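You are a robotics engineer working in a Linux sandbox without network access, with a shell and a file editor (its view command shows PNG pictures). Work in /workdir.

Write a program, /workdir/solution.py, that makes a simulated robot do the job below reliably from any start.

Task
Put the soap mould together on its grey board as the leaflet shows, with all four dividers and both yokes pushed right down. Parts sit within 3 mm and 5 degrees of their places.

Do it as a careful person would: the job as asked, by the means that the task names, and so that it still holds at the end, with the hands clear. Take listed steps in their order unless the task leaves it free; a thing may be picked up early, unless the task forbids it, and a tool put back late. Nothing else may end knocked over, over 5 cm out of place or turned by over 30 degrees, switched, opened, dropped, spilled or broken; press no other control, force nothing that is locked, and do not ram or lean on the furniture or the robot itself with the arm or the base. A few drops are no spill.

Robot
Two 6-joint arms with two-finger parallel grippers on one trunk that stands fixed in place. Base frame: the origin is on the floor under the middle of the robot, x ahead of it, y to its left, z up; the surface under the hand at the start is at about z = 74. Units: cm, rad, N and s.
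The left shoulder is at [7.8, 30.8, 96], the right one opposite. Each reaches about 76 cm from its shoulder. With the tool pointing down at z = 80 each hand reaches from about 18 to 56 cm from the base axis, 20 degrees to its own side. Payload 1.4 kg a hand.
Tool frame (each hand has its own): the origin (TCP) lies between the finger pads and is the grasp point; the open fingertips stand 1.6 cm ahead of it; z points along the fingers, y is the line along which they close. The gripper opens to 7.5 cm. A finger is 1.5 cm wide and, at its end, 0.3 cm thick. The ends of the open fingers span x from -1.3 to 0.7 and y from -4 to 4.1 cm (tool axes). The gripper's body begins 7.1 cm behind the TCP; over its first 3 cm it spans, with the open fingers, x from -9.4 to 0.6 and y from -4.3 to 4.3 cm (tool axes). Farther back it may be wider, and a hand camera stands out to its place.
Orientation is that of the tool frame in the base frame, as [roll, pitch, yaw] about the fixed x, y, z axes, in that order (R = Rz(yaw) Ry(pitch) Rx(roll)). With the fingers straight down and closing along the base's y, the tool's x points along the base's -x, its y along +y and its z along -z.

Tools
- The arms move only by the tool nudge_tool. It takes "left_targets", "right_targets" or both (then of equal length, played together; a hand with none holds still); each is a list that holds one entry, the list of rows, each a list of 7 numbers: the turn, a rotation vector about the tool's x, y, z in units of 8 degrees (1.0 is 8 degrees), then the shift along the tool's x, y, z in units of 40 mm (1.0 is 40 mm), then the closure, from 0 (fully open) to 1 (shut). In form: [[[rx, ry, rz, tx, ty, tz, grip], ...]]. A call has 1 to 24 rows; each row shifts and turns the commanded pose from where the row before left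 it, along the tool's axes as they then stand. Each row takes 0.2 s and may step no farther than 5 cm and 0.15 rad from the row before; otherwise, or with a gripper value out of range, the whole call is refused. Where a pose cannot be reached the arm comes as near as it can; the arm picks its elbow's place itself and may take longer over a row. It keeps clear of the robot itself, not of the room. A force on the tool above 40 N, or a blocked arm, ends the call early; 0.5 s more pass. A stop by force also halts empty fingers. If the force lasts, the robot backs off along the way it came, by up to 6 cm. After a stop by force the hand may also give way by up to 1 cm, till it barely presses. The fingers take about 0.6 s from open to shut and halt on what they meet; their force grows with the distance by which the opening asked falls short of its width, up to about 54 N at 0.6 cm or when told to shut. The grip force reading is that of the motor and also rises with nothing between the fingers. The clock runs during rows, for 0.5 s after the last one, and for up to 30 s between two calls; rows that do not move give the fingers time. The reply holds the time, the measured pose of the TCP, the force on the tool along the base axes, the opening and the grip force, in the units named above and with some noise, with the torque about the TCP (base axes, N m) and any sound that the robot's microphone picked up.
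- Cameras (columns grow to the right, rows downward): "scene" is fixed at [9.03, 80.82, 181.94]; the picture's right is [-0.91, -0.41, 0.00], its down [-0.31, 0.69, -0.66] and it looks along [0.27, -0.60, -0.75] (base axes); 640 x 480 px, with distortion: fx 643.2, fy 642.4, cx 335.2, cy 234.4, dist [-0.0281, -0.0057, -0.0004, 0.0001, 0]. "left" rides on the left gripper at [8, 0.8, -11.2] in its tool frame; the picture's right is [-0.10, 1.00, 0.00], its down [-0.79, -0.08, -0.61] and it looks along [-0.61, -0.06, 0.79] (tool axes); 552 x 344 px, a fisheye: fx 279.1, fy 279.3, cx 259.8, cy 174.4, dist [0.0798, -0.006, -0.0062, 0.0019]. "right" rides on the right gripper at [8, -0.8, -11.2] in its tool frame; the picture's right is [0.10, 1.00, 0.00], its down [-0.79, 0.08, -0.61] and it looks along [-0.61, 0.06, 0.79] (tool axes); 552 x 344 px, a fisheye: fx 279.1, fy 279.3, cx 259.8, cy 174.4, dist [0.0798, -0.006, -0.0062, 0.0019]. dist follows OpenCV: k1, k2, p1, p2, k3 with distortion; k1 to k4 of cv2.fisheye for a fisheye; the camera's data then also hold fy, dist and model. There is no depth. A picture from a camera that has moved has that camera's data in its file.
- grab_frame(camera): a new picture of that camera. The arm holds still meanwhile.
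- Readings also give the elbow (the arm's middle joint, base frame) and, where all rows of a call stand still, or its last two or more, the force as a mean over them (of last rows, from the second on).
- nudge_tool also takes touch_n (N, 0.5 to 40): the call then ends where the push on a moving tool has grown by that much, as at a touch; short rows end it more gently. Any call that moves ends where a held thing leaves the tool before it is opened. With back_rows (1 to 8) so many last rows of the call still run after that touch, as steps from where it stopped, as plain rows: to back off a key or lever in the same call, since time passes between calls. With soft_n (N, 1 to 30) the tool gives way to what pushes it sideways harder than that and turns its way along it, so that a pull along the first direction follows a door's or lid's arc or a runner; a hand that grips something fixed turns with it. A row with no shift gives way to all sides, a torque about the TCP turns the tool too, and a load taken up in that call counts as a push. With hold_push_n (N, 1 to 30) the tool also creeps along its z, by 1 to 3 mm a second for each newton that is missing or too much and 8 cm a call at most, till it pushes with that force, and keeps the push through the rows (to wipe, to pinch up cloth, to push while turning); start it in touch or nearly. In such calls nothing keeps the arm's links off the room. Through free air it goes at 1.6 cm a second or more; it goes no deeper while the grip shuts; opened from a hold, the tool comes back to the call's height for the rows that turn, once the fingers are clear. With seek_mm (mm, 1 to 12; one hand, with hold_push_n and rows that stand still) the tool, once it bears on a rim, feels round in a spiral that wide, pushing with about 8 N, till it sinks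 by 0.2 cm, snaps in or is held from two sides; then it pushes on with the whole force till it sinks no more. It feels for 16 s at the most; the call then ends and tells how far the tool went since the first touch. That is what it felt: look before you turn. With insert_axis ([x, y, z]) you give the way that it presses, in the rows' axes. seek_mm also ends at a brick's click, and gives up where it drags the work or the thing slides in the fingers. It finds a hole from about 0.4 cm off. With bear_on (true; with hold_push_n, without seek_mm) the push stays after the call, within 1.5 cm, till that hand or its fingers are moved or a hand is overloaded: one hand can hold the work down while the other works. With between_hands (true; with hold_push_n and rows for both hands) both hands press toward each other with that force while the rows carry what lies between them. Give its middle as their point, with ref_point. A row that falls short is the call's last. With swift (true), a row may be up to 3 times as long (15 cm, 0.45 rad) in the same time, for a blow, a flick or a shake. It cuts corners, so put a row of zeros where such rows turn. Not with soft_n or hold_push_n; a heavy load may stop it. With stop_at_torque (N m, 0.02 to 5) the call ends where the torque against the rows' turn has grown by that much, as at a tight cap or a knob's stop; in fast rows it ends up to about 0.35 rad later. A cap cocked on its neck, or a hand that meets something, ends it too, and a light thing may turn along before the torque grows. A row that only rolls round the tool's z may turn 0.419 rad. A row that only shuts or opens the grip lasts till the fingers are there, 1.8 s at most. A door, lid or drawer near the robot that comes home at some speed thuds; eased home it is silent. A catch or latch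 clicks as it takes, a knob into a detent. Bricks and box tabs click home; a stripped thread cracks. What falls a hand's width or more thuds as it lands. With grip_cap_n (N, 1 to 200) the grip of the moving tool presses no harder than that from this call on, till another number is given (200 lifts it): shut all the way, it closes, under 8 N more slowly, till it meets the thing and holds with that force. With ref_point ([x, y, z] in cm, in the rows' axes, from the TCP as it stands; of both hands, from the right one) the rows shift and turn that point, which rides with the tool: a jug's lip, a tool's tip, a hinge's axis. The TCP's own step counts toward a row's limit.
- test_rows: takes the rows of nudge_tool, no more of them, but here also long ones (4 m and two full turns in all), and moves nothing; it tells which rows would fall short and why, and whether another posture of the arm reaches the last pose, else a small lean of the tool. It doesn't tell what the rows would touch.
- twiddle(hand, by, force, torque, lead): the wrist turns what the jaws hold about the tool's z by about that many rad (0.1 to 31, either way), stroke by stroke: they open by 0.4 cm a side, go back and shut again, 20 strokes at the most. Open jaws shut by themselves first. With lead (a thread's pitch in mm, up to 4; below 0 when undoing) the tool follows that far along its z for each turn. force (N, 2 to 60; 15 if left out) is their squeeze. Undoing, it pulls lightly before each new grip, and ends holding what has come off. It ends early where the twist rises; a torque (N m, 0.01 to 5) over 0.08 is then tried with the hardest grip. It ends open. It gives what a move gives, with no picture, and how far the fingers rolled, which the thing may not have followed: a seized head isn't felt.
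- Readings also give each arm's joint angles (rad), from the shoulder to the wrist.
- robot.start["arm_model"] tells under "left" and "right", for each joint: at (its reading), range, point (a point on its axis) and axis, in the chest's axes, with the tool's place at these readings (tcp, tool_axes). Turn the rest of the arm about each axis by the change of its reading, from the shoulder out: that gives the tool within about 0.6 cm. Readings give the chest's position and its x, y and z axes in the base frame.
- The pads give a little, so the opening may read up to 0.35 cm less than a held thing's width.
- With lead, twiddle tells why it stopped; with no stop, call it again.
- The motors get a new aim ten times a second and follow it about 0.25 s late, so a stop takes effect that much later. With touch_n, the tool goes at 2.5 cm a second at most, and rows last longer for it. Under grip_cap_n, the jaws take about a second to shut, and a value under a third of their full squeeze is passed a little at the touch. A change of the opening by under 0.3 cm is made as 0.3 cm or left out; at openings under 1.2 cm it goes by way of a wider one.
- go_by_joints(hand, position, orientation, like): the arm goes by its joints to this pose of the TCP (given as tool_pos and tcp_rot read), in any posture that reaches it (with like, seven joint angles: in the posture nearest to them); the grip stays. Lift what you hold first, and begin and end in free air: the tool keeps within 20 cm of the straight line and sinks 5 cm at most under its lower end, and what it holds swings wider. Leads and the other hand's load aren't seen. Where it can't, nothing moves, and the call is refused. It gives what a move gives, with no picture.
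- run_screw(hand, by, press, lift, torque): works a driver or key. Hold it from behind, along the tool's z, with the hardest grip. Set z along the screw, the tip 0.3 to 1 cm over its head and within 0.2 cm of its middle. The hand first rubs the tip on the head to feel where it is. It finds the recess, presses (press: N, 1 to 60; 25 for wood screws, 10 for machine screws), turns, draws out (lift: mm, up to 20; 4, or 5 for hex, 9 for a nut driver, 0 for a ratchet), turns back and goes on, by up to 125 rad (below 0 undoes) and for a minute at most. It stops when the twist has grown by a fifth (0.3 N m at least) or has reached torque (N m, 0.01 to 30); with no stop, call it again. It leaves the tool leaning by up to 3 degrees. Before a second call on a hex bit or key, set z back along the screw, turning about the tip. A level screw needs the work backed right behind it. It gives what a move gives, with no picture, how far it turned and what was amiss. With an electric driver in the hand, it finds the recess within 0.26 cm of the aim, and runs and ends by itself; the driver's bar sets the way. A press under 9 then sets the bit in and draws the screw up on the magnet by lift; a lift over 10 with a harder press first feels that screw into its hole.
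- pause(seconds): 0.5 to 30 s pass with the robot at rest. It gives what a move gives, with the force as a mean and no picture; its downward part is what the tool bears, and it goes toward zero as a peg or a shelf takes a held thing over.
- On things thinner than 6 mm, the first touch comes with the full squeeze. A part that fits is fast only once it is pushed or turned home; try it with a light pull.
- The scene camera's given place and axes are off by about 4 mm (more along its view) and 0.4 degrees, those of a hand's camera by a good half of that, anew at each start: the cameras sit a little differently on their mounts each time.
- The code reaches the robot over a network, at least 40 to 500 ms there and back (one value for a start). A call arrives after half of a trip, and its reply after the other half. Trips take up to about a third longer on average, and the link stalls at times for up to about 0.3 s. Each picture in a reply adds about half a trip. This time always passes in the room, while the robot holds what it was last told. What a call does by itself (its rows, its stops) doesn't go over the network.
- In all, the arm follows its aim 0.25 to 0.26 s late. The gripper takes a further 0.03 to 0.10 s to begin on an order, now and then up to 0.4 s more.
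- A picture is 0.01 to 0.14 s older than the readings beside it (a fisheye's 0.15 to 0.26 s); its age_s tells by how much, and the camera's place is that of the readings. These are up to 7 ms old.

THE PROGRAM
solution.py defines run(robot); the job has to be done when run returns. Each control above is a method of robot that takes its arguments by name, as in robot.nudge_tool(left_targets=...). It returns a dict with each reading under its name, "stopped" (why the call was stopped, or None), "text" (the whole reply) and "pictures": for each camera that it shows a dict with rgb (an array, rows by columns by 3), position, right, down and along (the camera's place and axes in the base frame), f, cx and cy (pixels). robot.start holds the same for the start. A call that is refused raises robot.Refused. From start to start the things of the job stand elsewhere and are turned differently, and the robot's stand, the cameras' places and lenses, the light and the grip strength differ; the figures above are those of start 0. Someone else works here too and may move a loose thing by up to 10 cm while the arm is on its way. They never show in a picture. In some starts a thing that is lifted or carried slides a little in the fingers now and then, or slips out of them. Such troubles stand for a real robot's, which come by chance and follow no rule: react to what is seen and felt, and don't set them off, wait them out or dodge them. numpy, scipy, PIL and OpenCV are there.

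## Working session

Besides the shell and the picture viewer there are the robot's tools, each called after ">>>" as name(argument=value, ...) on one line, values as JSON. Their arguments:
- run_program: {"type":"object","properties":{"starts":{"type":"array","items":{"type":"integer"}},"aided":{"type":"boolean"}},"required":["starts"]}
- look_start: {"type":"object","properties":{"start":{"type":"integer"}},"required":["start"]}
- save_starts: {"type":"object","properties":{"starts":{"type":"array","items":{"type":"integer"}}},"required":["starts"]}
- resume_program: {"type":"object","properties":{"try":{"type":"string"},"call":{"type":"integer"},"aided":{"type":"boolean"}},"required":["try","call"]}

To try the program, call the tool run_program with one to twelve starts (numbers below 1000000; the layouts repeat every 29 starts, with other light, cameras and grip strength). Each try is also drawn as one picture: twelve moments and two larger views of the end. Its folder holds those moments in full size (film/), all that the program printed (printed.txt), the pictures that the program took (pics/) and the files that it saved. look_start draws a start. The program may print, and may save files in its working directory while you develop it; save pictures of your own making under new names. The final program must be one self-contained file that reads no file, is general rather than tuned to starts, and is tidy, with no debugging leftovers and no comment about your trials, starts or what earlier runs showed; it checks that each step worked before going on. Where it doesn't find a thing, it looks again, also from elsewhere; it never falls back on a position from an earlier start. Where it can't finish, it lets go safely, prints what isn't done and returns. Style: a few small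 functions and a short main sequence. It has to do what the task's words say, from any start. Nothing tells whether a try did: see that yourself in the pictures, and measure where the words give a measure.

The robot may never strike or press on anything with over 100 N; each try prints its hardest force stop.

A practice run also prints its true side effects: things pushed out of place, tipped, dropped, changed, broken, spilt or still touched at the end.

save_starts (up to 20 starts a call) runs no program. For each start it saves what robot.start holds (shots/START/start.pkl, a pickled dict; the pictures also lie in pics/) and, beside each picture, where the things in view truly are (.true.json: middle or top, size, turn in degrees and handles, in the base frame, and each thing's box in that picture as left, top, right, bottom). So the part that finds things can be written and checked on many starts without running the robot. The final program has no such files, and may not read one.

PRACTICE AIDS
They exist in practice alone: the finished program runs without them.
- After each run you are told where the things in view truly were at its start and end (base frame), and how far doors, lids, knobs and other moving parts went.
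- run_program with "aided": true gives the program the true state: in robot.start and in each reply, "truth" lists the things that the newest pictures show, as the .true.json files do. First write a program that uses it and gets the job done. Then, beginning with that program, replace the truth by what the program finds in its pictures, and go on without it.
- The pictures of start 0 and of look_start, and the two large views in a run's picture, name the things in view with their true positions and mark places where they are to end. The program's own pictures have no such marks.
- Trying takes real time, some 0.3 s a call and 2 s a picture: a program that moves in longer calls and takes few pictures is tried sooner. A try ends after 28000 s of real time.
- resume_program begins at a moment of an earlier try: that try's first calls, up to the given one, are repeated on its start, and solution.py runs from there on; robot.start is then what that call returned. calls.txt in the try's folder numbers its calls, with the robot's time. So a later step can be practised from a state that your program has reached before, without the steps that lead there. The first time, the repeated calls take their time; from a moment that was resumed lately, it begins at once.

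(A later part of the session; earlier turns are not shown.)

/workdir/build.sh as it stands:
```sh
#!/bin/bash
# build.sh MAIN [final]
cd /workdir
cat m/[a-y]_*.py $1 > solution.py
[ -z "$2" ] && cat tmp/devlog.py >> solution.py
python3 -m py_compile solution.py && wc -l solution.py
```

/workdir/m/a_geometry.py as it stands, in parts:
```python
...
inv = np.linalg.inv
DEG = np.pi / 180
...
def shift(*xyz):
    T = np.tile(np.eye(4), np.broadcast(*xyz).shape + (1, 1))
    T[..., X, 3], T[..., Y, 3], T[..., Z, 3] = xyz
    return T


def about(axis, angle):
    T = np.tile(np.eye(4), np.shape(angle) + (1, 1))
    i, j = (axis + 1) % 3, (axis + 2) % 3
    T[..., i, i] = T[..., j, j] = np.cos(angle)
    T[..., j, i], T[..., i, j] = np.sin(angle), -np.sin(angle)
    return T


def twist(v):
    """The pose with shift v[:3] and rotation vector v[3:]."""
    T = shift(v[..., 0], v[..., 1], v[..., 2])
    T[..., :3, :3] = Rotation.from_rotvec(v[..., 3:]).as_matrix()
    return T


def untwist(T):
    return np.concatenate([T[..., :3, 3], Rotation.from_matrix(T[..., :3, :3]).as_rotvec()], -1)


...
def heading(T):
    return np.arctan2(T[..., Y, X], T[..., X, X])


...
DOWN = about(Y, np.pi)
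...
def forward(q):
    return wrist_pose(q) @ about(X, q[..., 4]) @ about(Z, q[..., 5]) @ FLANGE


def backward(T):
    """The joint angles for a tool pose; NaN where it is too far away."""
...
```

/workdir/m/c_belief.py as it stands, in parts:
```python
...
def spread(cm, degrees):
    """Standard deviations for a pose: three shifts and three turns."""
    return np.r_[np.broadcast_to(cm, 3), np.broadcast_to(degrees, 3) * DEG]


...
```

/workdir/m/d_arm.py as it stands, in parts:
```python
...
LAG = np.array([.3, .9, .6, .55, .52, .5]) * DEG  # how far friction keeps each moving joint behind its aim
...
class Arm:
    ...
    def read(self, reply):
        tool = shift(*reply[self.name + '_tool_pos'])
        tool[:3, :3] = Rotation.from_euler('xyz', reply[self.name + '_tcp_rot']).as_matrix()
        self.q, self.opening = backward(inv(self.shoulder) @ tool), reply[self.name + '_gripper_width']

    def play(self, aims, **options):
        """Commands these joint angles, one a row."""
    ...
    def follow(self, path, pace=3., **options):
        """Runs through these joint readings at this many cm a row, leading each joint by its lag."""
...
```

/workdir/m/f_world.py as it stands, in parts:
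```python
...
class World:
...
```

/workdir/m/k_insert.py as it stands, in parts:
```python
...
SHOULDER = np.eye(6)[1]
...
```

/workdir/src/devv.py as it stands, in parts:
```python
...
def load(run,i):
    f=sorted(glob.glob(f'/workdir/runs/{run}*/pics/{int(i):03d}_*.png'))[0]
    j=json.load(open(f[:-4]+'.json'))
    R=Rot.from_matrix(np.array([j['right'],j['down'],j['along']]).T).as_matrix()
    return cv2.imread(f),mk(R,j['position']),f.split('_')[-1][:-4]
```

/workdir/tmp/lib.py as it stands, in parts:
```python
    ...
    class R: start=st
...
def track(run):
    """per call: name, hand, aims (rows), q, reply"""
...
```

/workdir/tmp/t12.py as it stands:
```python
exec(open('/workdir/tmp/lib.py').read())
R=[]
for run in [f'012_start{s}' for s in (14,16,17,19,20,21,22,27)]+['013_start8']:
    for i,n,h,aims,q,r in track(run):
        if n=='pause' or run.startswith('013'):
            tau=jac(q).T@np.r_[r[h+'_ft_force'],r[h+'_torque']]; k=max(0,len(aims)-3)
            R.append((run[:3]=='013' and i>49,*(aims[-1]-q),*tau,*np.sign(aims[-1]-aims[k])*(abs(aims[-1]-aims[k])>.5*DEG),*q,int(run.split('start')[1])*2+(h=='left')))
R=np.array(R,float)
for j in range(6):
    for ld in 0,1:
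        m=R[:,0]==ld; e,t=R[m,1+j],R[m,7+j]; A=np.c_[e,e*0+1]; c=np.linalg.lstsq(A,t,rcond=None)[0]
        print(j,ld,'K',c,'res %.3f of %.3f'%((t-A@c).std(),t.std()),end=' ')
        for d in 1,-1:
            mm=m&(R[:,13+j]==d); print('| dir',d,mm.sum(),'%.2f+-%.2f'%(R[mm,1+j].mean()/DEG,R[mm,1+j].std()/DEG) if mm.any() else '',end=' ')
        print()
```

```bash
cd /workdir && sed -i 's/if n==.pause. or run.startswith(.013.):/if (n=="pause" or run.startswith("013")) and np.isfinite(q).all() and np.isfinite(aims).all():/' tmp/t12.py && cat >> tmp/t12.py <<'E'
for i,n,h,aims,q,r in track('013_start8'):
    if i in (47,49,52,55,56,57,68,70,77,78,81,84,85,88,89,90,118,119,120,121,122,123): print(i,n,(q/DEG).round(1),((aims[-1]-q)/DEG),np.array(r[h+'_joint angles'])[3].round(2),r[h+'_ft_force'],r[h+'_torque'])
E
python3 tmp/t12.py; tail -22 runs/013_start8/notes.txt | cut -c1-150
```

```text
0 0 K [-18.45  -0.03] res 0.196 of 0.213 | dir 1 57 0.19+-0.18 | dir -1 56 -0.23+-0.15 
0 1 K [-56.69   0.14] res 0.342 of 0.622 | dir 1 3 0.79+-0.40 | dir -1 2 -0.29+-0.00 
1 0 K [21.14  0.11] res 0.355 of 0.472 | dir 1 70 0.71+-0.34 | dir -1 53 -0.86+-0.33 
1 1 K [-43.04  -0.97] res 1.703 of 1.865 | dir 1 3 -0.46+-2.64 | dir -1 3 -0.58+-0.41 
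2 0 K [-62.69   0.16] res 0.679 of 1.020 | dir 1 61 0.51+-0.30 | dir -1 66 -0.49+-0.61 
2 1 K [-17.26  -0.19] res 1.615 of 1.674 | dir 1 5 0.69+-0.50 | dir -1 6 0.50+-3.26 
3 0 K [26.07  0.28] res 0.774 of 0.815 | dir 1 32 0.51+-0.38 | dir -1 61 -0.57+-0.32 
3 1 K [4.88 0.02] res 1.217 of 1.221 | dir 1 6 -0.27+-1.63 | dir -1 24 -1.67+-1.02 
4 0 K [-1.96 -0.01] res 0.103 of 0.104 | dir 1 23 0.52+-0.16 | dir -1 34 -0.57+-0.12 
4 1 K [-10.67  -0.01] res 0.106 of 0.162 | dir 1 0  | dir -1 2 -0.85+-0.00 
5 0 K [-3.17 -0.01] res 0.075 of 0.079 | dir 1 53 0.47+-0.17 | dir -1 61 -0.40+-0.17 
5 1 K [-3.24 -0.02] res 0.198 of 0.199 | dir 1 0  | dir -1 2 -0.49+-0.00 
47 nudge_tool [-24.8  22.4 126.5  21.6   4.8  24. ] [-0.13  0.41  0.65 -0.95  0.33  0.36] 2.21 [-1.3, 0.1, 1.7] [-0.01, 0.06, -0.03]
49 nudge_tool [-24.5  12.8 120.9  37.6   4.8  23.9] [-0.07 -1.07 -1.06  0.48 -0.05 -0.17] 2.11 [-1.2, -0.8, -3.0] [-0.03, 0.05, 0.02]
52 nudge_tool [-29.8  67.8  35.3  71.4  -6.8 -60.5] [-0.29  1.37 -2.38  1.28 -0.86 -0.49] 0.62 [-4.4, 2.3, -0.4] [0.13, -0.08, 0.02]
55 nudge_tool [-30.   67.1  39.6  67.   -7.4 -60.7] [ 0.4   0.67  0.17 -0.19  0.86  0.59] 0.7 [-1.2, -1.0, 1.1] [-0.15, 0.0, -0.04]
56 nudge_tool [-30.1  67.2  39.4  67.2  -7.  -60.4] [ 0.59  0.48  0.2  -0.29  0.57  0.38] 0.69 [2.3, -2.3, 0.5] [-0.02, 0.07, -0.06]
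57 nudge_tool [-29.8  67.6  38.6  67.8  -6.8 -60.4] [ 0.37  0.    0.94 -0.83  0.39  0.32] 0.68 [8.9, -5.7, 3.6] [0.11, 0.14, -0.01]
68 nudge_tool [-29.8  66.7  39.4  67.8  -6.9 -60.4] [ 0.4  -0.11  0.74 -1.4   0.15  0.31] 0.69 [-6.0, 3.5, -0.8] [0.07, 0.01, -0.05]
70 nudge_tool [-30.   66.5  40.2  66.8  -6.8 -60.5] [ 0.53 -0.8  -0.22 -0.42  0.03  0.3 ] 0.7 [-5.0, 1.9, -1.7] [0.05, 0.03, 0.01]
77 nudge_tool [-30.   68.   35.9  69.4  -6.2 -60.4] [ 0.45 -1.85  1.31 -1.28  0.25  0.16] 0.63 [6.0, -4.6, 0.0] [0.1, 0.04, 0.0]
78 nudge_tool [-30.2  69.8  34.6  70.3  -6.2 -60.5] [ 0.24  0.62  1.35 -0.88 -0.07  0.09] 0.61 [4.4, -3.1, 6.1] [0.11, 0.18, 0.0]
81 nudge_tool [-30.3  69.6  32.   72.9  -6.  -60.4] [ 0.23 -0.07  0.33 -0.32 -0.17 -0.19] 0.55 [-9.5, 5.0, -2.0] [0.01, -0.05, -0.04]
84 nudge_tool [-30.4  69.5  31.7  72.2  -4.9 -60.3] [ 0.45 -1.11  1.25 -1.28  0.15  0.37] 0.55 [-4.9, 2.4, -2.1] [0.04, -0.01, -0.01]
85 nudge_tool [-30.4  70.3  32.8  71.7  -5.4 -60. ] [ 0.43 -1.01  0.26 -0.87  0.65  0.18] 0.58 [0.3, -0.5, -1.1] [0.0, 0.05, -0.04]
88 nudge_tool [-30.5  69.6  32.5  71.2  -5.5 -60.3] [ 0.47 -0.57  0.52 -0.45  0.82  0.46] 0.56 [5.1, -3.9, 1.6] [-0.15, -0.01, -0.03]
89 nudge_tool [-30.7  69.9  30.8  73.2  -5.4 -60. ] [ 0.78 -0.04  2.18 -2.27  0.82  0.2 ] 0.54 [-5.6, 2.3, 0.5] [0.07, 0.06, -0.04]
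90 nudge_tool [-31.2  70.6  29.4  73.8  -5.3 -59.7] [ 1.34 -0.39  3.7  -3.05  0.81 -0.08] 0.52 [2.9, -5.4, 5.1] [0.15, 0.11, 0.02]
118 nudge_tool [-31.1  73.   26.7  75.   -3.4 -59.4] [ 0.38  0.67  2.7  -1.42 -0.02 -0.08] 0.47 [3.7, -1.6, 5.1] [-0.12, 0.09, -0.07]
119 pause [-31.1  73.1  26.6  75.   -3.4 -59.3] [ 0.38  0.63  2.75 -1.43 -0.03 -0.19] 0.47 [4.1, -1.1, 4.5] [-0.07, 0.1, 0.01]
121 nudge_tool [-31.2  79.1  15.7  81.5  -3.2 -59.3] [ 0.19 -4.19  7.03 -3.41 -0.13 -0.14] 0.25 [0.8, -0.2, -1.4] [-0.27, 0.06, -0.13]
122 pause [-31.2   nan   nan   nan  -3.3 -59.2] [ 0.18   nan   nan   nan -0.06 -0.18] 0.24 [0.9, 0.4, 1.3] [-0.22, 0.08, 0.03]
[123] Traceback (most recent call last):
  File "solution.py", line 1241, in run
    _run(_log)
    ~~~~^^^^^^
  File "solution.py", line 1192, in run
    (shelve if move.seat is None else insert)(world, move)
    ~~~~~~~~~~~~~~~~~~~~~~~~~~~~~~~~~~~~~~~~~^^^^^^^^^^^^^
  File "solution.py", line 1152, in insert
    line_up(arm, shift(0, 0, entry) @ inward @ place_of(world, move), tolerance * (1 + (shape is SIDE)))
    ~~~~~~~^^^^^^^^^^^^^^^^^^^^^^^^^^^^^^^^^^^^^^^^^^^^^^^^^^^^^^^^^^^^^^^^^^^^^^^^^^^^^^^^^^^^^^^^^^^^^
  File "solution.py", line 1110, in line_up
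    step = -np.linalg.lstsq(slopes, miss, rcond=None)[0]
            ~~~~~~~~~~~~~~~^^^^^^^^^^^^^^^^^^^^^^^^^^
    x, resids, rank, s = _umath_linalg.lstsq(a, b, rcond,
                         ~~~~~~~~~~~~~~~~~~~^^^^^^^^^^^^^
                                             signature=signature)
                                             ^^^^^^^^^^^^^^^^^^^^
    raise LinAlgError("SVD did not converge in Linear Least Squares")
numpy.linalg.LinAlgError: SVD did not converge in Linear Least Squares
```

```bash
cd /workdir && cat > tmp/t12.py <<'E'
exec(open('/workdir/tmp/lib.py').read())
for run in '013_start8','012_start27':
  for i,n,h,aims,q,r in track(run):
    if (i in (52,53,70,71,78,79,81,82,99,100) and run=='013_start8') or (run!='013_start8' and i>12): print(i,n[:5],h[0],(q/DEG).round(0),'err',((aims[-1]-q)/DEG),'last',(aims[-1]-aims[-2]).round(2)/DEG//1,r[h+'_ft_force'])
E
python3 tmp/t12.py
```

```text
52 nudge l [-30.  68.  35.  71.  -7. -60.] err [-0.29  1.37 -2.38  1.28 -0.86 -0.49] last [-0.  2. -5.  1. -1. -5.] [-4.4, 2.3, -0.4]
53 pause l [-30.  68.  35.  71.  -7. -60.] err [-0.29  1.45 -2.53  1.36 -0.85 -0.49] last [-0.  2. -5.  1. -1. -5.] [-3.5, 2.2, -1.7]
70 nudge l [-30.  67.  40.  67.  -7. -60.] err [ 0.53 -0.8  -0.22 -0.42  0.03  0.3 ] last [ 0.  0.  0. -0.  0.  0.] [-5.0, 1.9, -1.7]
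71 pause l [-30.  67.  40.  67.  -7. -60.] err [ 0.53 -0.9   0.03 -0.57  0.03  0.3 ] last [ 0.  0.  0. -0.  0.  0.] [-1.2, 1.8, -0.7]
78 nudge l [-30.  70.  35.  70.  -6. -61.] err [ 0.24  0.62  1.35 -0.88 -0.07  0.09] last [ 0.  0. -0.  0.  0.  0.] [4.4, -3.1, 6.1]
79 pause l [-30.  70.  35.  70.  -6. -61.] err [ 0.12  0.72  1.18 -0.81 -0.07  0.11] last [ 0.  0. -0.  0.  0.  0.] [4.0, -3.1, 3.9]
81 nudge l [-30.  70.  32.  73.  -6. -60.] err [ 0.23 -0.07  0.33 -0.32 -0.17 -0.19] last [ 0. -0. -2.  1. -0. -0.] [-9.5, 5.0, -2.0]
82 pause l [-30.  70.  31.  74.  -6. -60.] err [ 0.13 -0.6   1.6  -0.97 -0.09 -0.11] last [ 0. -0. -2.  1. -0. -0.] [-4.9, 3.4, -0.9]
99 nudge l [-30.  70.  33.  72.  -5. -60.] err [ 0.85  0.99  0.94 -1.25  0.78 -0.37] last [ 0.  0.  0. -0.  0.  0.] [2.3, -0.6, -0.3]
100 pause l [-30.  70.  33.  71.  -5. -60.] err [ 0.86  1.06  0.72 -1.1   0.78 -0.37] last [ 0.  0.  0. -0.  0.  0.] [-1.0, -0.6, 0.6]
13 nudge r [-16.   8.  96.  74.   1.  -4.] err [-0.25 -0.66  0.57 -0.36 -0.03 -0.16] last [-5. -1.  0. -0. -0. -4.] [3.5, -1.0, 0.7]
14 pause r [-16.   8.  96.  74.   1.  -4.] err [-0.27 -0.63  0.52 -0.33 -0.03 -0.15] last [-5. -1.  0. -0. -0. -4.] [3.2, -0.7, 1.2]
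16 nudge r [ -8.  32.  67.  72.  -5. -37.] err [ 0.26  1.18 -1.52 -0.09 -0.66 -0.66] last [ 1.  4. -3. -3. -2. -6.] [-3.7, -0.7, -0.6]
17 pause r [ -8.  32.  67.  72.  -5. -37.] err [ 0.26  1.18 -1.49 -0.12 -0.66 -0.66] last [ 1.  4. -3. -3. -2. -6.] [-3.2, -0.3, -2.0]
19 nudge r [-9. 48. 40. 78.  9. 31.] err [-0.12  1.   -0.82  0.98  0.44  0.56] last [-0.  1. -3.  0.  1.  6.] [-7.9, 2.1, -3.3]
20 pause r [-9. 48. 40. 78.  9. 31.] err [-0.12  0.98 -0.74  0.93  0.46  0.61] last [-0.  1. -3.  0.  1.  6.] [-5.3, 1.1, -0.8]
22 nudge r [20. 51. 35. 76.  1. -3.] err [-0.19  1.11 -1.2   0.24 -0.24 -0.31] last [ 4.  0. -1. -0. -2. -6.] [-8.7, -3.7, -2.8]
23 pause r [20. 51. 35. 76.  1. -3.] err [-0.2   0.97 -1.    0.19 -0.24 -0.3 ] last [ 4.  0. -1. -0. -2. -6.] [-5.0, -1.6, -2.3]
25 nudge r [ -0.  -6. 104.  82.  -0.   0.] err [-0.15 -0.33  0.06  0.92 -0.31  0.38] last [-2. -6.  6.  0. -0.  0.] [3.3, 0.8, 2.4]
26 nudge l [-40.  43.  51.  71.  -0.   2.] err [ 0.06  0.55  0.08 -0.4  -0.11 -0.19] last [-5.  3. -5. -1. -0.  0.] [-6.7, 5.6, -1.7]
27 pause l [-40.  43.  51.  71.  -0.   2.] err [ 0.    0.66 -0.08 -0.24  0.02 -0.13] last [-5.  3. -5. -1. -0.  0.] [-3.9, 3.2, -2.2]
29 nudge l [-41.  30.  68.  79.   0. -29.] err [-0.14 -1.3   0.83  0.23  0.51 -0.52] last [-0. -3.  2.  1.  0. -5.] [6.2, -4.4, 2.1]
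30 pause l [-41.  30.  68.  79.   0. -30.] err [-0.21 -1.26  0.69  0.14  0.54 -0.21] last [-0. -3.  2.  1.  0. -5.] [3.3, -2.0, 0.9]
32 nudge l [-11.   9.  96.  72.   0.   1.] err [ 0.66 -0.97  0.8  -0.96 -0.49  0.32] last [ 2. -3.  2. -1. -0.  2.] [2.7, -0.6, 0.7]
33 pause l [-11.   9.  96.  72.   0.   1.] err [ 0.57 -0.95  0.76 -0.93 -0.5   0.29] last [ 2. -3.  2. -1. -0.  2.] [2.1, -1.2, 1.0]
35 nudge l [-2. 42. 49. 82.  3. 32.] err [ 0.39 -0.06  0.78  0.22  0.42  0.34] last [ 1.  4. -7.  1.  0.  4.] [-6.9, 0.7, -3.6]
36 pause l [-2. 42. 49. 82.  3. 32.] err [ 0.39 -0.14  0.94  0.13  0.42  0.35] last [ 1.  4. -7.  1.  0.  4.] [-5.8, 0.3, -1.8]
38 nudge l [-11.  51.  35.  75.   1.   0.] err [-0.32  1.55 -1.82  0.35 -0.57 -0.6 ] last [-2.  1. -3. -2. -1. -5.] [-6.3, 1.8, -1.4]
39 pause l [-11.  51.  35.  75.   1.   0.] err [-0.3   1.68 -2.04  0.5  -0.62 -0.56] last [-2.  1. -3. -2. -1. -5.] [-5.5, 1.1, -2.1]
41 nudge l [-19.  45.  44.  81.  -6. -44.] err [-0.25 -1.58  0.94 -0.32 -0.37 -0.46] last [-2. -2.  1.  0. -2. -7.] [5.6, -1.7, 1.7]
42 pause l [-19.  46.  44.  81.  -6. -44.] err [-0.23 -1.69  1.09 -0.44 -0.46 -0.52] last [-2. -2.  1.  0. -2. -7.] [2.7, -0.3, 0.4]
```

```bash
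cd /workdir && cat > tmp/x4.py <<'E'
def run(robot):
    import pickle
    world = World(robot); a = world.arms[0]; out = []
    for r, lean in (38, 0), (54, 20):
        base = backward(shift(r, 0, -4) @ about(Y, -lean * DEG) @ DOWN)
        a.follow([base], 3)
        for way in np.array([1, 1, 1, -1, 1, 1.]), np.array([1, 1, -1, 1, 1, 1.]):
          for back, rows in (1, 1), (1, 4), (2.5, 3), (2.5, 8):
            for k in range(8):
                far, near = base - way * (back * DEG + LAG), base + way * LAG
                a.play(np.array([far, far, *np.linspace(far, near, rows + 1)[1:]]))
                q0 = a.q
                ease = (0, .6)[k % 2]
                e = near - ease * way * LAG; e[1] = near[1]
                a.play(np.linspace(e, e + SHOULDER * 1.5 * DEG, 5))
                out.append((r, way[2], back, rows, ease, base, q0, a.q))
    pickle.dump(out, open('out.pkl', 'wb'))
E
./build.sh tmp/x4.py
```

```text
1254 solution.py
```

>>> run_program(starts=[11,14], aided=true)

```text
start 11: the program ran to its end; ended at 52 s after 34 calls; force stops 0; side effects: none; picture: runs/014_start11/film.png
truly, at the start (base frame, cm): mould side middle [34.4, 16.1, 76.8], turned 169.0 degrees; mould end middle [26.2, -33.8, 76.7], turned -3.0 degrees; yoke middle [31.4, 35.6, 75.5], turned -102.0 degrees; mould side middle [31.0, 25.3, 76.8], turned 179.0 degrees; mould end middle [32.5, -34.5, 76.7], turned -13.0 degrees; yoke middle [21.0, -5.4, 75.5], turned -25.0 degrees; long divider middle [42.0, -23.3, 76.9], turned 0.0 degrees; cross divider middle [42.0, -27.1, 76.9], turned -90.0 degrees; cross divider middle [42.0, -30.9, 76.9], turned -90.0 degrees; cross divider middle [42.0, -34.7, 76.9], turned -90.0 degrees; leaflet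 middle [57.6, 0.0, 88.7], turned -90.0 degrees; scent can middle [48.7, 43.0, 83.0], turned -90.0 degrees; green coupling middle [30.7, 48.9, 74.9], turned 180.0 degrees; blue coupling middle [35.3, 48.9, 74.9], turned -180.0 degrees
truly, at the end (base frame, cm): mould side middle [34.4, 16.1, 76.8], turned 169.0 degrees; mould end middle [26.2, -33.8, 76.7], turned -3.0 degrees; yoke middle [31.4, 35.6, 75.5], turned -102.0 degrees; mould side middle [31.0, 25.3, 76.8], turned 179.0 degrees; mould end middle [32.5, -34.5, 76.7], turned -13.0 degrees; yoke middle [21.0, -5.4, 75.5], turned -25.0 degrees; long divider middle [42.0, -23.3, 76.9], turned 0.0 degrees; cross divider middle [42.0, -27.1, 76.9], turned -90.0 degrees; cross divider middle [42.0, -30.9, 76.9], turned -90.0 degrees; cross divider middle [42.0, -34.7, 76.9], turned -90.0 degrees; leaflet middle [57.6, 0.0, 88.7], turned -90.0 degrees; scent can middle [48.7, 43.0, 83.0], turned -90.0 degrees; green coupling middle [30.7, 48.9, 74.9], turned 180.0 degrees; blue coupling middle [35.3, 48.9, 74.9], turned -180.0 degrees
           ~~~~~~~~~~~~^^
Refused: row 1 steps farther than a row can; nothing moved

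calls 33 pictures 0 cpu 0

start 14: the program ran to its end; ended at 59 s after 34 calls; force stops 0; side effects: none; picture: runs/014_start14/film.png
truly, at the start (base frame, cm): mould side middle [40.8, 28.1, 76.8], turned -6.0 degrees; mould end middle [29.4, -41.1, 76.7], turned -110.0 degrees; yoke middle [42.8, 20.3, 75.5], turned -81.0 degrees; mould side middle [37.1, 11.9, 76.8], turned 179.0 degrees; mould end middle [28.7, -24.7, 76.7], turned 165.0 degrees; yoke middle [26.5, -1.8, 75.5], turned -170.0 degrees; long divider middle [47.0, -28.3, 76.9], turned 0.0 degrees; cross divider middle [47.0, -32.1, 76.9], turned -90.0 degrees; cross divider middle [47.0, -35.9, 76.9], turned -90.0 degrees; cross divider middle [47.0, -39.7, 76.9], turned -90.0 degrees; leaflet middle [62.6, -5.0, 88.7], turned -90.0 degrees; red coupling middle [25.7, 43.9, 74.9], turned 180.0 degrees; scent can middle [53.7, 38.0, 83.0], turned -90.0 degrees; yellow coupling middle [30.7, 43.9, 74.9], turned 180.0 degrees
truly, at the end (base frame, cm): mould side middle [40.8, 28.1, 76.8], turned -6.0 degrees; mould end middle [29.4, -41.1, 76.7], turned -110.0 degrees; yoke middle [42.8, 20.3, 75.5], turned -81.0 degrees; mould side middle [37.1, 11.9, 76.8], turned 179.0 degrees; mould end middle [28.7, -24.7, 76.7], turned 165.0 degrees; yoke middle [26.5, -1.8, 75.5], turned -170.0 degrees; long divider middle [47.0, -28.3, 76.9], turned 0.0 degrees; cross divider middle [47.0, -32.1, 76.9], turned -90.0 degrees; cross divider middle [47.0, -35.9, 76.9], turned -90.0 degrees; cross divider middle [47.0, -39.7, 76.9], turned -90.0 degrees; leaflet middle [62.6, -5.0, 88.7], turned -90.0 degrees; red coupling middle [25.7, 43.9, 74.9], turned 180.0 degrees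; scent can middle [53.7, 38.0, 83.0], turned -90.0 degrees; yellow coupling middle [30.7, 43.9, 74.9], turned 180.0 degrees
           ~~~~~~~~~~~~^^
Refused: row 1 steps farther than a row can; nothing moved

calls 33 pictures 0 cpu 0
```

```bash
cd /workdir && sed -i 's/a.play(np.array(\[far, far, /a.play(np.array([(a.aim + far) \/ 2, far, far, /' tmp/x4.py && ./build.sh tmp/x4.py
cat > tmp/t13.py <<'E'
exec(open('/workdir/tmp/lib.py').read())
import itertools
def land(q,base):
    T=lambda q:(forward(q)@shift(0,0,4))
    B=T(base); a,b=T(q),T(q+.01*np.eye(6)[1]); t=(a[Z,3]-B[Z,3])/(a[Z,3]-b[Z,3]); p=a[:3,3]+t*(b-a)[:3,3]-B[:3,3]
    return np.array([p[0]*10,p[1]*10,np.sin(heading(a)-heading(B))*100])
for f in sys.argv[1:]:
    O=pickle.load(open(f'/workdir/runs/{f}/out.pkl','rb')); print(f)
    H={}
    for k,g in itertools.groupby(O,lambda o:o[:4]):
        g=list(g); e=np.array([land(o[6],o[5]) for o in g[1:]]); dq=np.array([o[6]-o[5] for o in g[1:]])/DEG
        print(k[0],int(k[1]),k[2:],'mean',e.mean(0).round(1),'sd',e.std(0,ddof=1),'dq',dq.mean(0).round(1),dq.std(0,ddof=1))
        for o in g: H.setdefault((k[0],int(k[1]),o[4]),[]).append(np.r_[land(o[7],o[5])-land(o[6],o[5]),(o[7]-o[6])[1]/DEG])
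    for k,v in H.items(): print('hold',k,np.mean(v,0),np.std(v,0))
E
```

```text
1254 solution.py
```

>>> run_program(starts=[11,14], aided=true)

```text
start 11: the program ran to its end; ended at 236 s after 129 calls; force stops 0; side effects: none; picture: runs/015_start11/film.png
truly, at the start (base frame, cm): mould side middle [34.4, 16.1, 76.8], turned 169.0 degrees; mould end middle [26.2, -33.8, 76.7], turned -3.0 degrees; yoke middle [31.4, 35.6, 75.5], turned -102.0 degrees; mould side middle [31.0, 25.3, 76.8], turned 179.0 degrees; mould end middle [32.5, -34.5, 76.7], turned -13.0 degrees; yoke middle [21.0, -5.4, 75.5], turned -25.0 degrees; long divider middle [42.0, -23.3, 76.9], turned 0.0 degrees; cross divider middle [42.0, -27.1, 76.9], turned -90.0 degrees; cross divider middle [42.0, -30.9, 76.9], turned -90.0 degrees; cross divider middle [42.0, -34.7, 76.9], turned -90.0 degrees; leaflet middle [57.6, 0.0, 88.7], turned -90.0 degrees; scent can middle [48.7, 43.0, 83.0], turned -90.0 degrees; green coupling middle [30.7, 48.9, 74.9], turned 180.0 degrees; blue coupling middle [35.3, 48.9, 74.9], turned -180.0 degrees
truly, at the end (base frame, cm): mould side middle [34.4, 16.1, 76.8], turned 169.0 degrees; mould end middle [26.2, -33.8, 76.7], turned -3.0 degrees; yoke middle [31.4, 35.6, 75.5], turned -102.0 degrees; mould side middle [31.0, 25.3, 76.8], turned 179.0 degrees; mould end middle [32.5, -34.5, 76.7], turned -13.0 degrees; yoke middle [21.0, -5.4, 75.5], turned -25.0 degrees; long divider middle [42.0, -23.3, 76.9], turned 0.0 degrees; cross divider middle [42.0, -27.1, 76.9], turned -90.0 degrees; cross divider middle [42.0, -30.9, 76.9], turned -90.0 degrees; cross divider middle [42.0, -34.7, 76.9], turned -90.0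 degrees; leaflet middle [57.6, 0.0, 88.7], turned -90.0 degrees; scent can middle [48.7, 43.0, 83.0], turned -90.0 degrees; green coupling middle [30.7, 48.9, 74.9], turned 180.0 degrees; blue coupling middle [35.3, 48.9, 74.9], turned -180.0 degrees
  r = _umath_linalg.det(a, signature=signature)
    raise LinAlgError("SVD did not converge")
numpy.linalg.LinAlgError: SVD did not converge

calls 129 pictures 0 cpu 0

start 14: the program ran to its end; ended at 259 s after 129 calls; force stops 0; side effects: none; picture: runs/015_start14/film.png
truly, at the start (base frame, cm): mould side middle [40.8, 28.1, 76.8], turned -6.0 degrees; mould end middle [29.4, -41.1, 76.7], turned -110.0 degrees; yoke middle [42.8, 20.3, 75.5], turned -81.0 degrees; mould side middle [37.1, 11.9, 76.8], turned 179.0 degrees; mould end middle [28.7, -24.7, 76.7], turned 165.0 degrees; yoke middle [26.5, -1.8, 75.5], turned -170.0 degrees; long divider middle [47.0, -28.3, 76.9], turned 0.0 degrees; cross divider middle [47.0, -32.1, 76.9], turned -90.0 degrees; cross divider middle [47.0, -35.9, 76.9], turned -90.0 degrees; cross divider middle [47.0, -39.7, 76.9], turned -90.0 degrees; leaflet middle [62.6, -5.0, 88.7], turned -90.0 degrees; red coupling middle [25.7, 43.9, 74.9], turned 180.0 degrees; scent can middle [53.7, 38.0, 83.0], turned -90.0 degrees; yellow coupling middle [30.7, 43.9, 74.9], turned 180.0 degrees
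truly, at the end (base frame, cm): mould side middle [40.8, 28.1, 76.8], turned -6.0 degrees; mould end middle [29.4, -41.1, 76.7], turned -110.0 degrees; yoke middle [42.8, 20.3, 75.5], turned -81.0 degrees; mould side middle [37.1, 11.9, 76.8], turned 179.0 degrees; mould end middle [28.7, -24.7, 76.7], turned 165.0 degrees; yoke middle [26.5, -1.8, 75.5], turned -170.0 degrees; long divider middle [47.0, -28.3, 76.9], turned 0.0 degrees; cross divider middle [47.0, -32.1, 76.9], turned -90.0 degrees; cross divider middle [47.0, -35.9, 76.9], turned -90.0 degrees; cross divider middle [47.0, -39.7, 76.9], turned -90.0 degrees; leaflet middle [62.6, -5.0, 88.7], turned -90.0 degrees; red coupling middle [25.7, 43.9, 74.9], turned 180.0 degrees; scent can middle [53.7, 38.0, 83.0], turned -90.0 degrees; yellow coupling middle [30.7, 43.9, 74.9], turned 180.0 degrees
  r = _umath_linalg.det(a, signature=signature)
    raise LinAlgError("SVD did not converge")
numpy.linalg.LinAlgError: SVD did not converge

calls 129 pictures 0 cpu 0
```

```bash
cd /workdir && python3 tmp/t13.py 015_start11 015_start14
```

```text
Traceback (most recent call last):
  File "/workdir/tmp/t13.py", line 8, in <module>
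    O=pickle.load(open(f'/workdir/runs/{f}/out.pkl','rb')); print(f)
                  ~~~~^^^^^^^^^^^^^^^^^^^^^^^^^^^^^^^^^^^
FileNotFoundError: [Errno 2] No such file or directory: '/workdir/runs/015_start11/out.pkl'
```

```bash
cd /workdir && python3 - <<'E'
exec(open('/workdir/tmp/lib.py').read())
for f in '015_start11','015_start14':
    t=track(f)[1:]; out=[]; base=backward(shift(38,0,-4)@DOWN); i=0
    for w in 1,-1:
        for back,rows in (1, 1), (1, 4), (2.5, 3), (2.5, 8):
            for k in range(8):
                out.append((38,w,back,rows,(0,.6)[k%2],base,t[i][4],t[i+1][4])); i+=2
    pickle.dump(out,open(f'runs/{f}/out.pkl','wb'))
E
python3 tmp/t13.py 015_start11 015_start14
```

```text
015_start11
38 1 (1, 1) mean [-0.4 -0.5  0.1] sd [1.57 0.88 0.19] dq [-0.1 -0.7  1.3 -1.   0.1  0.2] [0.12 0.37 0.73 0.35 0.12 0.14]
38 1 (1, 4) mean [-2.1  0.7  0.4] sd [0.44 0.32 0.16] dq [ 0.1 -0.6  1.9 -1.2  0.   0.1] [0.07 0.26 0.43 0.32 0.15 0.08]
38 1 (2.5, 3) mean [-2.8  0.6  0.4] sd [0.42 0.47 0.19] dq [ 0.1 -1.   3.1 -2.1 -0.1  0.1] [0.07 0.25 0.36 0.35 0.16 0.12]
38 1 (2.5, 8) mean [-3.3  0.2  0.5] sd [0.57 0.52 0.2 ] dq [ 0.1 -1.6  4.1 -2.9 -0.1  0.2] [0.09 0.19 0.3  0.25 0.17 0.18]
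38 -1 (1, 1) mean [-3.6 -0.3  0.6] sd [0.77 0.72 0.11] dq [-0.  -2.3  4.6 -3.3  0.1  0.4] [0.11 0.18 0.32 0.21 0.1  0.13]
38 -1 (1, 4) mean [-4.4  0.7  0.7] sd [0.63 0.67 0.16] dq [ 0.1 -2.6  5.7 -4.1  0.   0.3] [0.11 0.23 0.32 0.27 0.14 0.07]
38 -1 (2.5, 3) mean [-5.   0.9  0.7] sd [0.6  0.35 0.13] dq [ 0.2 -3.   6.7 -4.8 -0.   0.2] [0.07 0.24 0.46 0.34 0.08 0.13]
38 -1 (2.5, 8) mean [-5.6  1.1  0.8] sd [0.43 0.42 0.17] dq [ 0.2 -3.3  7.4 -5.3 -0.   0.2] [0.07 0.15 0.26 0.24 0.08 0.1 ]
hold (38, 1, 0) [0.27 1.19 0.34 1.54] [0.67 0.73 0.21 0.21]
hold (38, 1, 0.6) [-0.16 -0.27  0.09  1.51] [0.92 0.53 0.14 0.3 ]
hold (38, -1, 0) [0.59 0.82 0.47 1.55] [0.56 0.49 0.21 0.21]
hold (38, -1, 0.6) [ 0.5  -0.3  -0.02  1.6 ] [0.43 0.44 0.15 0.21]
015_start14
38 1 (1, 1) mean [-0.8  0.3  0.3] sd [0.67 0.93 0.22] dq [ 0.  -0.7  1.  -0.7  0.   0.1] [0.11 0.21 0.29 0.19 0.13 0.09]
38 1 (1, 4) mean [-2.5  0.9  0.3] sd [0.6  0.76 0.34] dq [ 0.2 -0.7  1.9 -1.1 -0.1  0. ] [0.13 0.24 0.43 0.28 0.11 0.19]
38 1 (2.5, 3) mean [-2.5  1.1  0.5] sd [0.49 0.52 0.05] dq [ 0.2 -1.1  2.9 -2.  -0.1  0.1] [0.08 0.13 0.18 0.13 0.08 0.09]
38 1 (2.5, 8) mean [-2.9  0.1  0.6] sd [0.33 0.3  0.2 ] dq [ 0.1 -1.6  3.9 -2.8 -0.1  0.3] [0.09 0.17 0.28 0.23 0.14 0.12]
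38 -1 (1, 1) mean [-4.1  0.1  0.7] sd [0.79 0.84 0.19] dq [ 0.1 -2.2  4.4 -3.  -0.   0.3] [0.1  0.14 0.25 0.16 0.11 0.13]
38 -1 (1, 4) mean [-3.8  0.4  0.7] sd [0.53 0.54 0.19] dq [ 0.1 -2.5  5.5 -4.  -0.1  0.3] [0.1  0.11 0.21 0.22 0.12 0.12]
38 -1 (2.5, 3) mean [-5.   1.7  0.8] sd [0.69 0.57 0.24] dq [ 0.3 -3.   6.7 -4.8 -0.   0.2] [0.11 0.2  0.42 0.29 0.17 0.14]
38 -1 (2.5, 8) mean [-5.6  1.4  1. ] sd [0.91 0.63 0.17] dq [ 0.3 -3.3  7.2 -5.1 -0.2  0.2] [0.08 0.19 0.35 0.24 0.08 0.08]
hold (38, 1, 0) [0.23 1.   0.45 1.55] [0.44 0.53 0.27 0.26]
hold (38, 1, 0.6) [-0.07 -0.41  0.05  1.56] [0.59 0.52 0.19 0.28]
hold (38, -1, 0) [0.33 0.95 0.38 1.62] [0.69 0.57 0.3  0.29]
hold (38, -1, 0.6) [ 0.36 -0.31  0.08  1.6 ] [0.59 0.51 0.21 0.25]
```

```bash
cd /workdir && python3 - <<'E'
exec(open('/workdir/tmp/lib.py').read())
t=track('015_start11'); u=track('015_start14'); print(t[5][5]['text'])
E=np.array([[untwist(inv(forward(a[3][-1]))@forward(a[4]))/spread(.1,1) for a in x] for x in (t,u)]).mean(0)
print(E[0])
for k in range(1,129,8): print(k,E[k:k+8].mean(0))
# alternative row conventions
st,L=pickle.load(open('runs/015_start11/log.pkl','rb'))
from scipy.linalg import expm
def variants(row):
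    v=np.r_[np.array(row[3:6])*4,np.array(row[:3])*8*DEG]; R=twist(v*[0,0,0,1,1,1]); S=shift(*v[:3])
    r=lambda n:twist(np.r_[np.round(row[3:6],n)*4,np.round(row[:3],n)*8*DEG])
    return [S@R,R@S,r(2),r(3),S@about(X,v[3])@about(Y,v[4])@about(Z,v[5]),S@about(Z,v[5])@about(Y,v[4])@about(X,v[3])]
A=np.array([np.eye(4)]*6); 
for i,(n,k,r) in enumerate(L):
    for row in k['right_targets'][0]: A=A@np.array(variants(row))
    if i in(32,64,128): print(i,'\n',untwist(inv(A[0])@A[1:])/spread(.1,1))
E
```

```text
t: 9.2
left_tool_pos: [31.67, 10.31, 96.46]
left_tcp_rot: [-3.124, 0.002, 3.137]
left_ft_force: [0.4, -0.4, -0.6]
left_torque: [-0.03, 0.0, -0.02]
left_gripper_width: 7.5
left_grip_force: 0.1
left_joint angles: [0.574, 0.328, 0.0, 1.504, 1.3, 1.557, 0.569]
left_elbow: [14.82, 24.31, 120.98]
right_tool_pos: [43.97, -30.17, 91.93]
right_tcp_rot: [3.14, 0.009, -3.138]
right_ft_force: [1.0, -1.0, 0.9]
right_torque: [-0.04, 0.06, -0.03]
right_gripper_width: 7.5
right_grip_force: 0.1
right_joint angles: [-0.003, 0.606, 0.0, 1.274, 1.253, 1.569, -0.009]
right_elbow: [23.0, -30.1, 117.72]
right joints allow a turn about the tool's z of: [2.094, -2.094]
chest position: [-0.01, -0.01, 95.98]
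chest axes: [[1.0, 0.0, 0.0], [0.0, 1.0, 0.0], [0.0, 0.0, 1.0]]
[ 3.07  4.43 -3.59 -0.61 -0.01  0.2 ]
1 [-0.07 -2.31 -6.41  0.37 -1.03  0.44]
9 [ 1.18 -2.14 -5.91  0.37 -1.14  0.5 ]
17 [ 2.03 -1.5  -3.81  0.5  -0.82  0.44]
25 [ 2.66 -1.9  -3.2   0.43 -0.91  0.38]
33 [ 3.23 -1.63 -2.04  0.44 -1.    0.36]
41 [ 3.12 -1.57 -1.92  0.5  -1.19  0.35]
49 [ 4.01 -2.06 -1.08  0.54 -1.25  0.32]
57 [ 4.23 -2.64 -1.22  0.43 -1.51  0.27]
65 [ 5.3  -2.56  1.47  0.42 -1.58  0.25]
73 [ 5.24 -2.25  1.82  0.41 -1.73  0.24]
81 [ 5.7  -2.08  3.08  0.52 -1.83  0.22]
89 [ 6.38 -1.72  4.29  0.45 -1.83  0.2 ]
97 [ 7.13 -1.46  5.2   0.45 -1.94  0.17]
105 [ 8.   -1.    5.55  0.49 -2.02  0.19]
113 [ 8.27 -1.17  5.98  0.54 -2.09  0.12]
121 [ 8.84 -1.14  6.78  0.52 -2.05  0.08]
32 
 [[ 52.46  15.96 -10.34   0.     0.     0.  ]
 [  6.18   1.13   3.14   0.79   1.16   0.69]
 [  0.29   0.62   0.29   0.16   0.17  -0.12]
 [ -0.22   0.57  -0.14  -1.85  -1.12  -1.15]
 [  0.24  -0.57   0.11   1.85   1.11   1.15]]
64 
 [[145.32  49.74 -27.72   0.     0.    -0.  ]
 [  7.83  -6.08   1.66   0.99   2.41   1.18]
 [  0.43   2.33   1.09   0.29   0.24  -0.28]
 [ -0.87   2.53  -1.22  -5.25  -3.47  -3.26]
 [  1.17  -2.55   0.86   5.22   3.51   3.23]]
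128 
 [[235.57  68.11 -55.75   0.     0.    -0.  ]
 [ 36.31  -8.65  -3.21   1.16   7.32   2.59]
 [  0.98   4.18   2.37   0.54   0.49  -0.58]
 [ -0.76   3.47  -2.42 -10.33  -6.94  -6.41]
 [  1.51  -3.76   1.68  10.24   7.03   6.35]]
```

```bash
cd /workdir && python3 - <<'E'
exec(open('/workdir/tmp/lib.py').read())
for f in '015_start11','015_start14':
    O=pickle.load(open(f'runs/{f}/out.pkl','rb')); t=track(f)[1:]
    J=np.array([np.array(a[5]['right_joint angles'])[[0,1,3,4,5,6]]*[1,1,1,1,-1,-1] for a in t[:128]])/DEG; dJ=J[1::2]-J[::2]
    for w in 1,-1:
        for e in 0,.6:
            m=np.array([o[1]==w and o[4]==e for o in O]); d=np.array([o[7]-o[6] for o in O])[m]/DEG; print(w,e,d.mean(0),d.std(0),'| joints',dJ[m].mean(0),dJ[m].std(0))
print(np.c_[np.array([o[7]-o[6] for o in O])/DEG,dJ][17:32])
E
```

```text
1 0 [ 0.13  1.54  0.32 -0.26  0.12  0.07] [0.12 0.21 0.21 0.2  0.14 0.14] | joints [ 0.11  1.55  0.32 -0.25  0.13  0.07] [0.09 0.2  0.19 0.2  0.14 0.15]
1 0.6 [-0.03  1.51  0.16 -0.04 -0.    0.08] [0.07 0.3  0.3  0.22 0.1  0.09] | joints [-0.01  1.51  0.16 -0.02 -0.03  0.06] [0.06 0.29 0.27 0.21 0.07 0.07]
-1 0 [ 0.13  1.55 -0.21  0.15  0.03  0.14] [0.09 0.21 0.21 0.15 0.08 0.11] | joints [ 0.13  1.54 -0.23  0.15  0.04  0.12] [0.09 0.21 0.2  0.16 0.09 0.13]
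-1 0.6 [-0.02  1.6  -0.09  0.06 -0.04  0.01] [0.06 0.21 0.17 0.15 0.08 0.06] | joints [ 0.    1.63 -0.08  0.04 -0.06 -0.01] [0.06 0.23 0.14 0.15 0.08 0.07]
1 0 [ 0.1   1.55  0.35 -0.28  0.12  0.16] [0.08 0.26 0.22 0.18 0.08 0.13] | joints [ 0.1   1.53  0.38 -0.32  0.13  0.15] [0.08 0.27 0.23 0.23 0.09 0.13]
1 0.6 [-0.03  1.56  0.03  0.05 -0.05  0.06] [0.08 0.28 0.2  0.2  0.07 0.11] | joints [-0.03  1.58  0.03  0.05 -0.03  0.06] [0.09 0.28 0.18 0.19 0.09 0.11]
-1 0 [ 0.12  1.62 -0.39  0.35  0.07  0.1 ] [0.08 0.29 0.37 0.34 0.11 0.16] | joints [ 0.1   1.59 -0.36  0.33  0.08  0.1 ] [0.1  0.25 0.34 0.31 0.11 0.16]
-1 0.6 [-0.04  1.6  -0.08  0.08  0.01  0.09] [0.06 0.25 0.18 0.17 0.07 0.11] | joints [-0.04  1.58 -0.04  0.07  0.    0.09] [0.07 0.27 0.19 0.16 0.06 0.11]
[[-0.    1.5  -0.19  0.24 -0.12  0.06  0.    1.49 -0.06  0.17 -0.06  0.06]
 [ 0.22  1.5   0.17 -0.13  0.11  0.07  0.17  1.6   0.17 -0.23  0.11  0.11]
 [-0.02  1.84 -0.16  0.27 -0.   -0.04  0.    1.95 -0.4   0.4   0.    0.  ]
 [-0.02  1.46  0.07 -0.1   0.18  0.08  0.    1.38  0.17 -0.17  0.23  0.  ]
 [-0.03  1.56 -0.04  0.2  -0.06  0.03  0.    1.49  0.11  0.11 -0.06  0.  ]
 [ 0.11  1.17  0.47 -0.44  0.12  0.18  0.11  1.15  0.46 -0.46  0.11  0.17]
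 [-0.08  1.14  0.2  -0.07 -0.12  0.14 -0.11  1.2   0.11  0.   -0.06  0.11]
 [ 0.14  1.8   0.2  -0.22  0.12  0.04  0.06  1.83  0.11  0.    0.11  0.  ]
 [-0.01  1.43  0.12 -0.17 -0.12 -0.05  0.    1.49  0.06  0.   -0.06  0.  ]
 [ 0.1   1.7   0.04  0.09  0.1   0.3   0.06  1.6   0.06  0.    0.06  0.34]
 [-0.07  2.11 -0.34  0.41  0.05  0.12 -0.06  2.06 -0.29  0.4   0.11  0.17]
 [ 0.06  1.46  0.16 -0.13  0.12  0.17  0.06  1.43  0.23 -0.17  0.11  0.11]
 [-0.05  1.6  -0.05  0.05 -0.07 -0.01  0.    1.6  -0.11  0.   -0.11 -0.11]
 [ 0.11  1.23  0.45 -0.36  0.29  0.41  0.11  1.2   0.52 -0.4   0.34  0.4 ]
 [-0.03  1.26  0.04  0.07 -0.07  0.26  0.    1.43  0.    0.   -0.11  0.29]]
```

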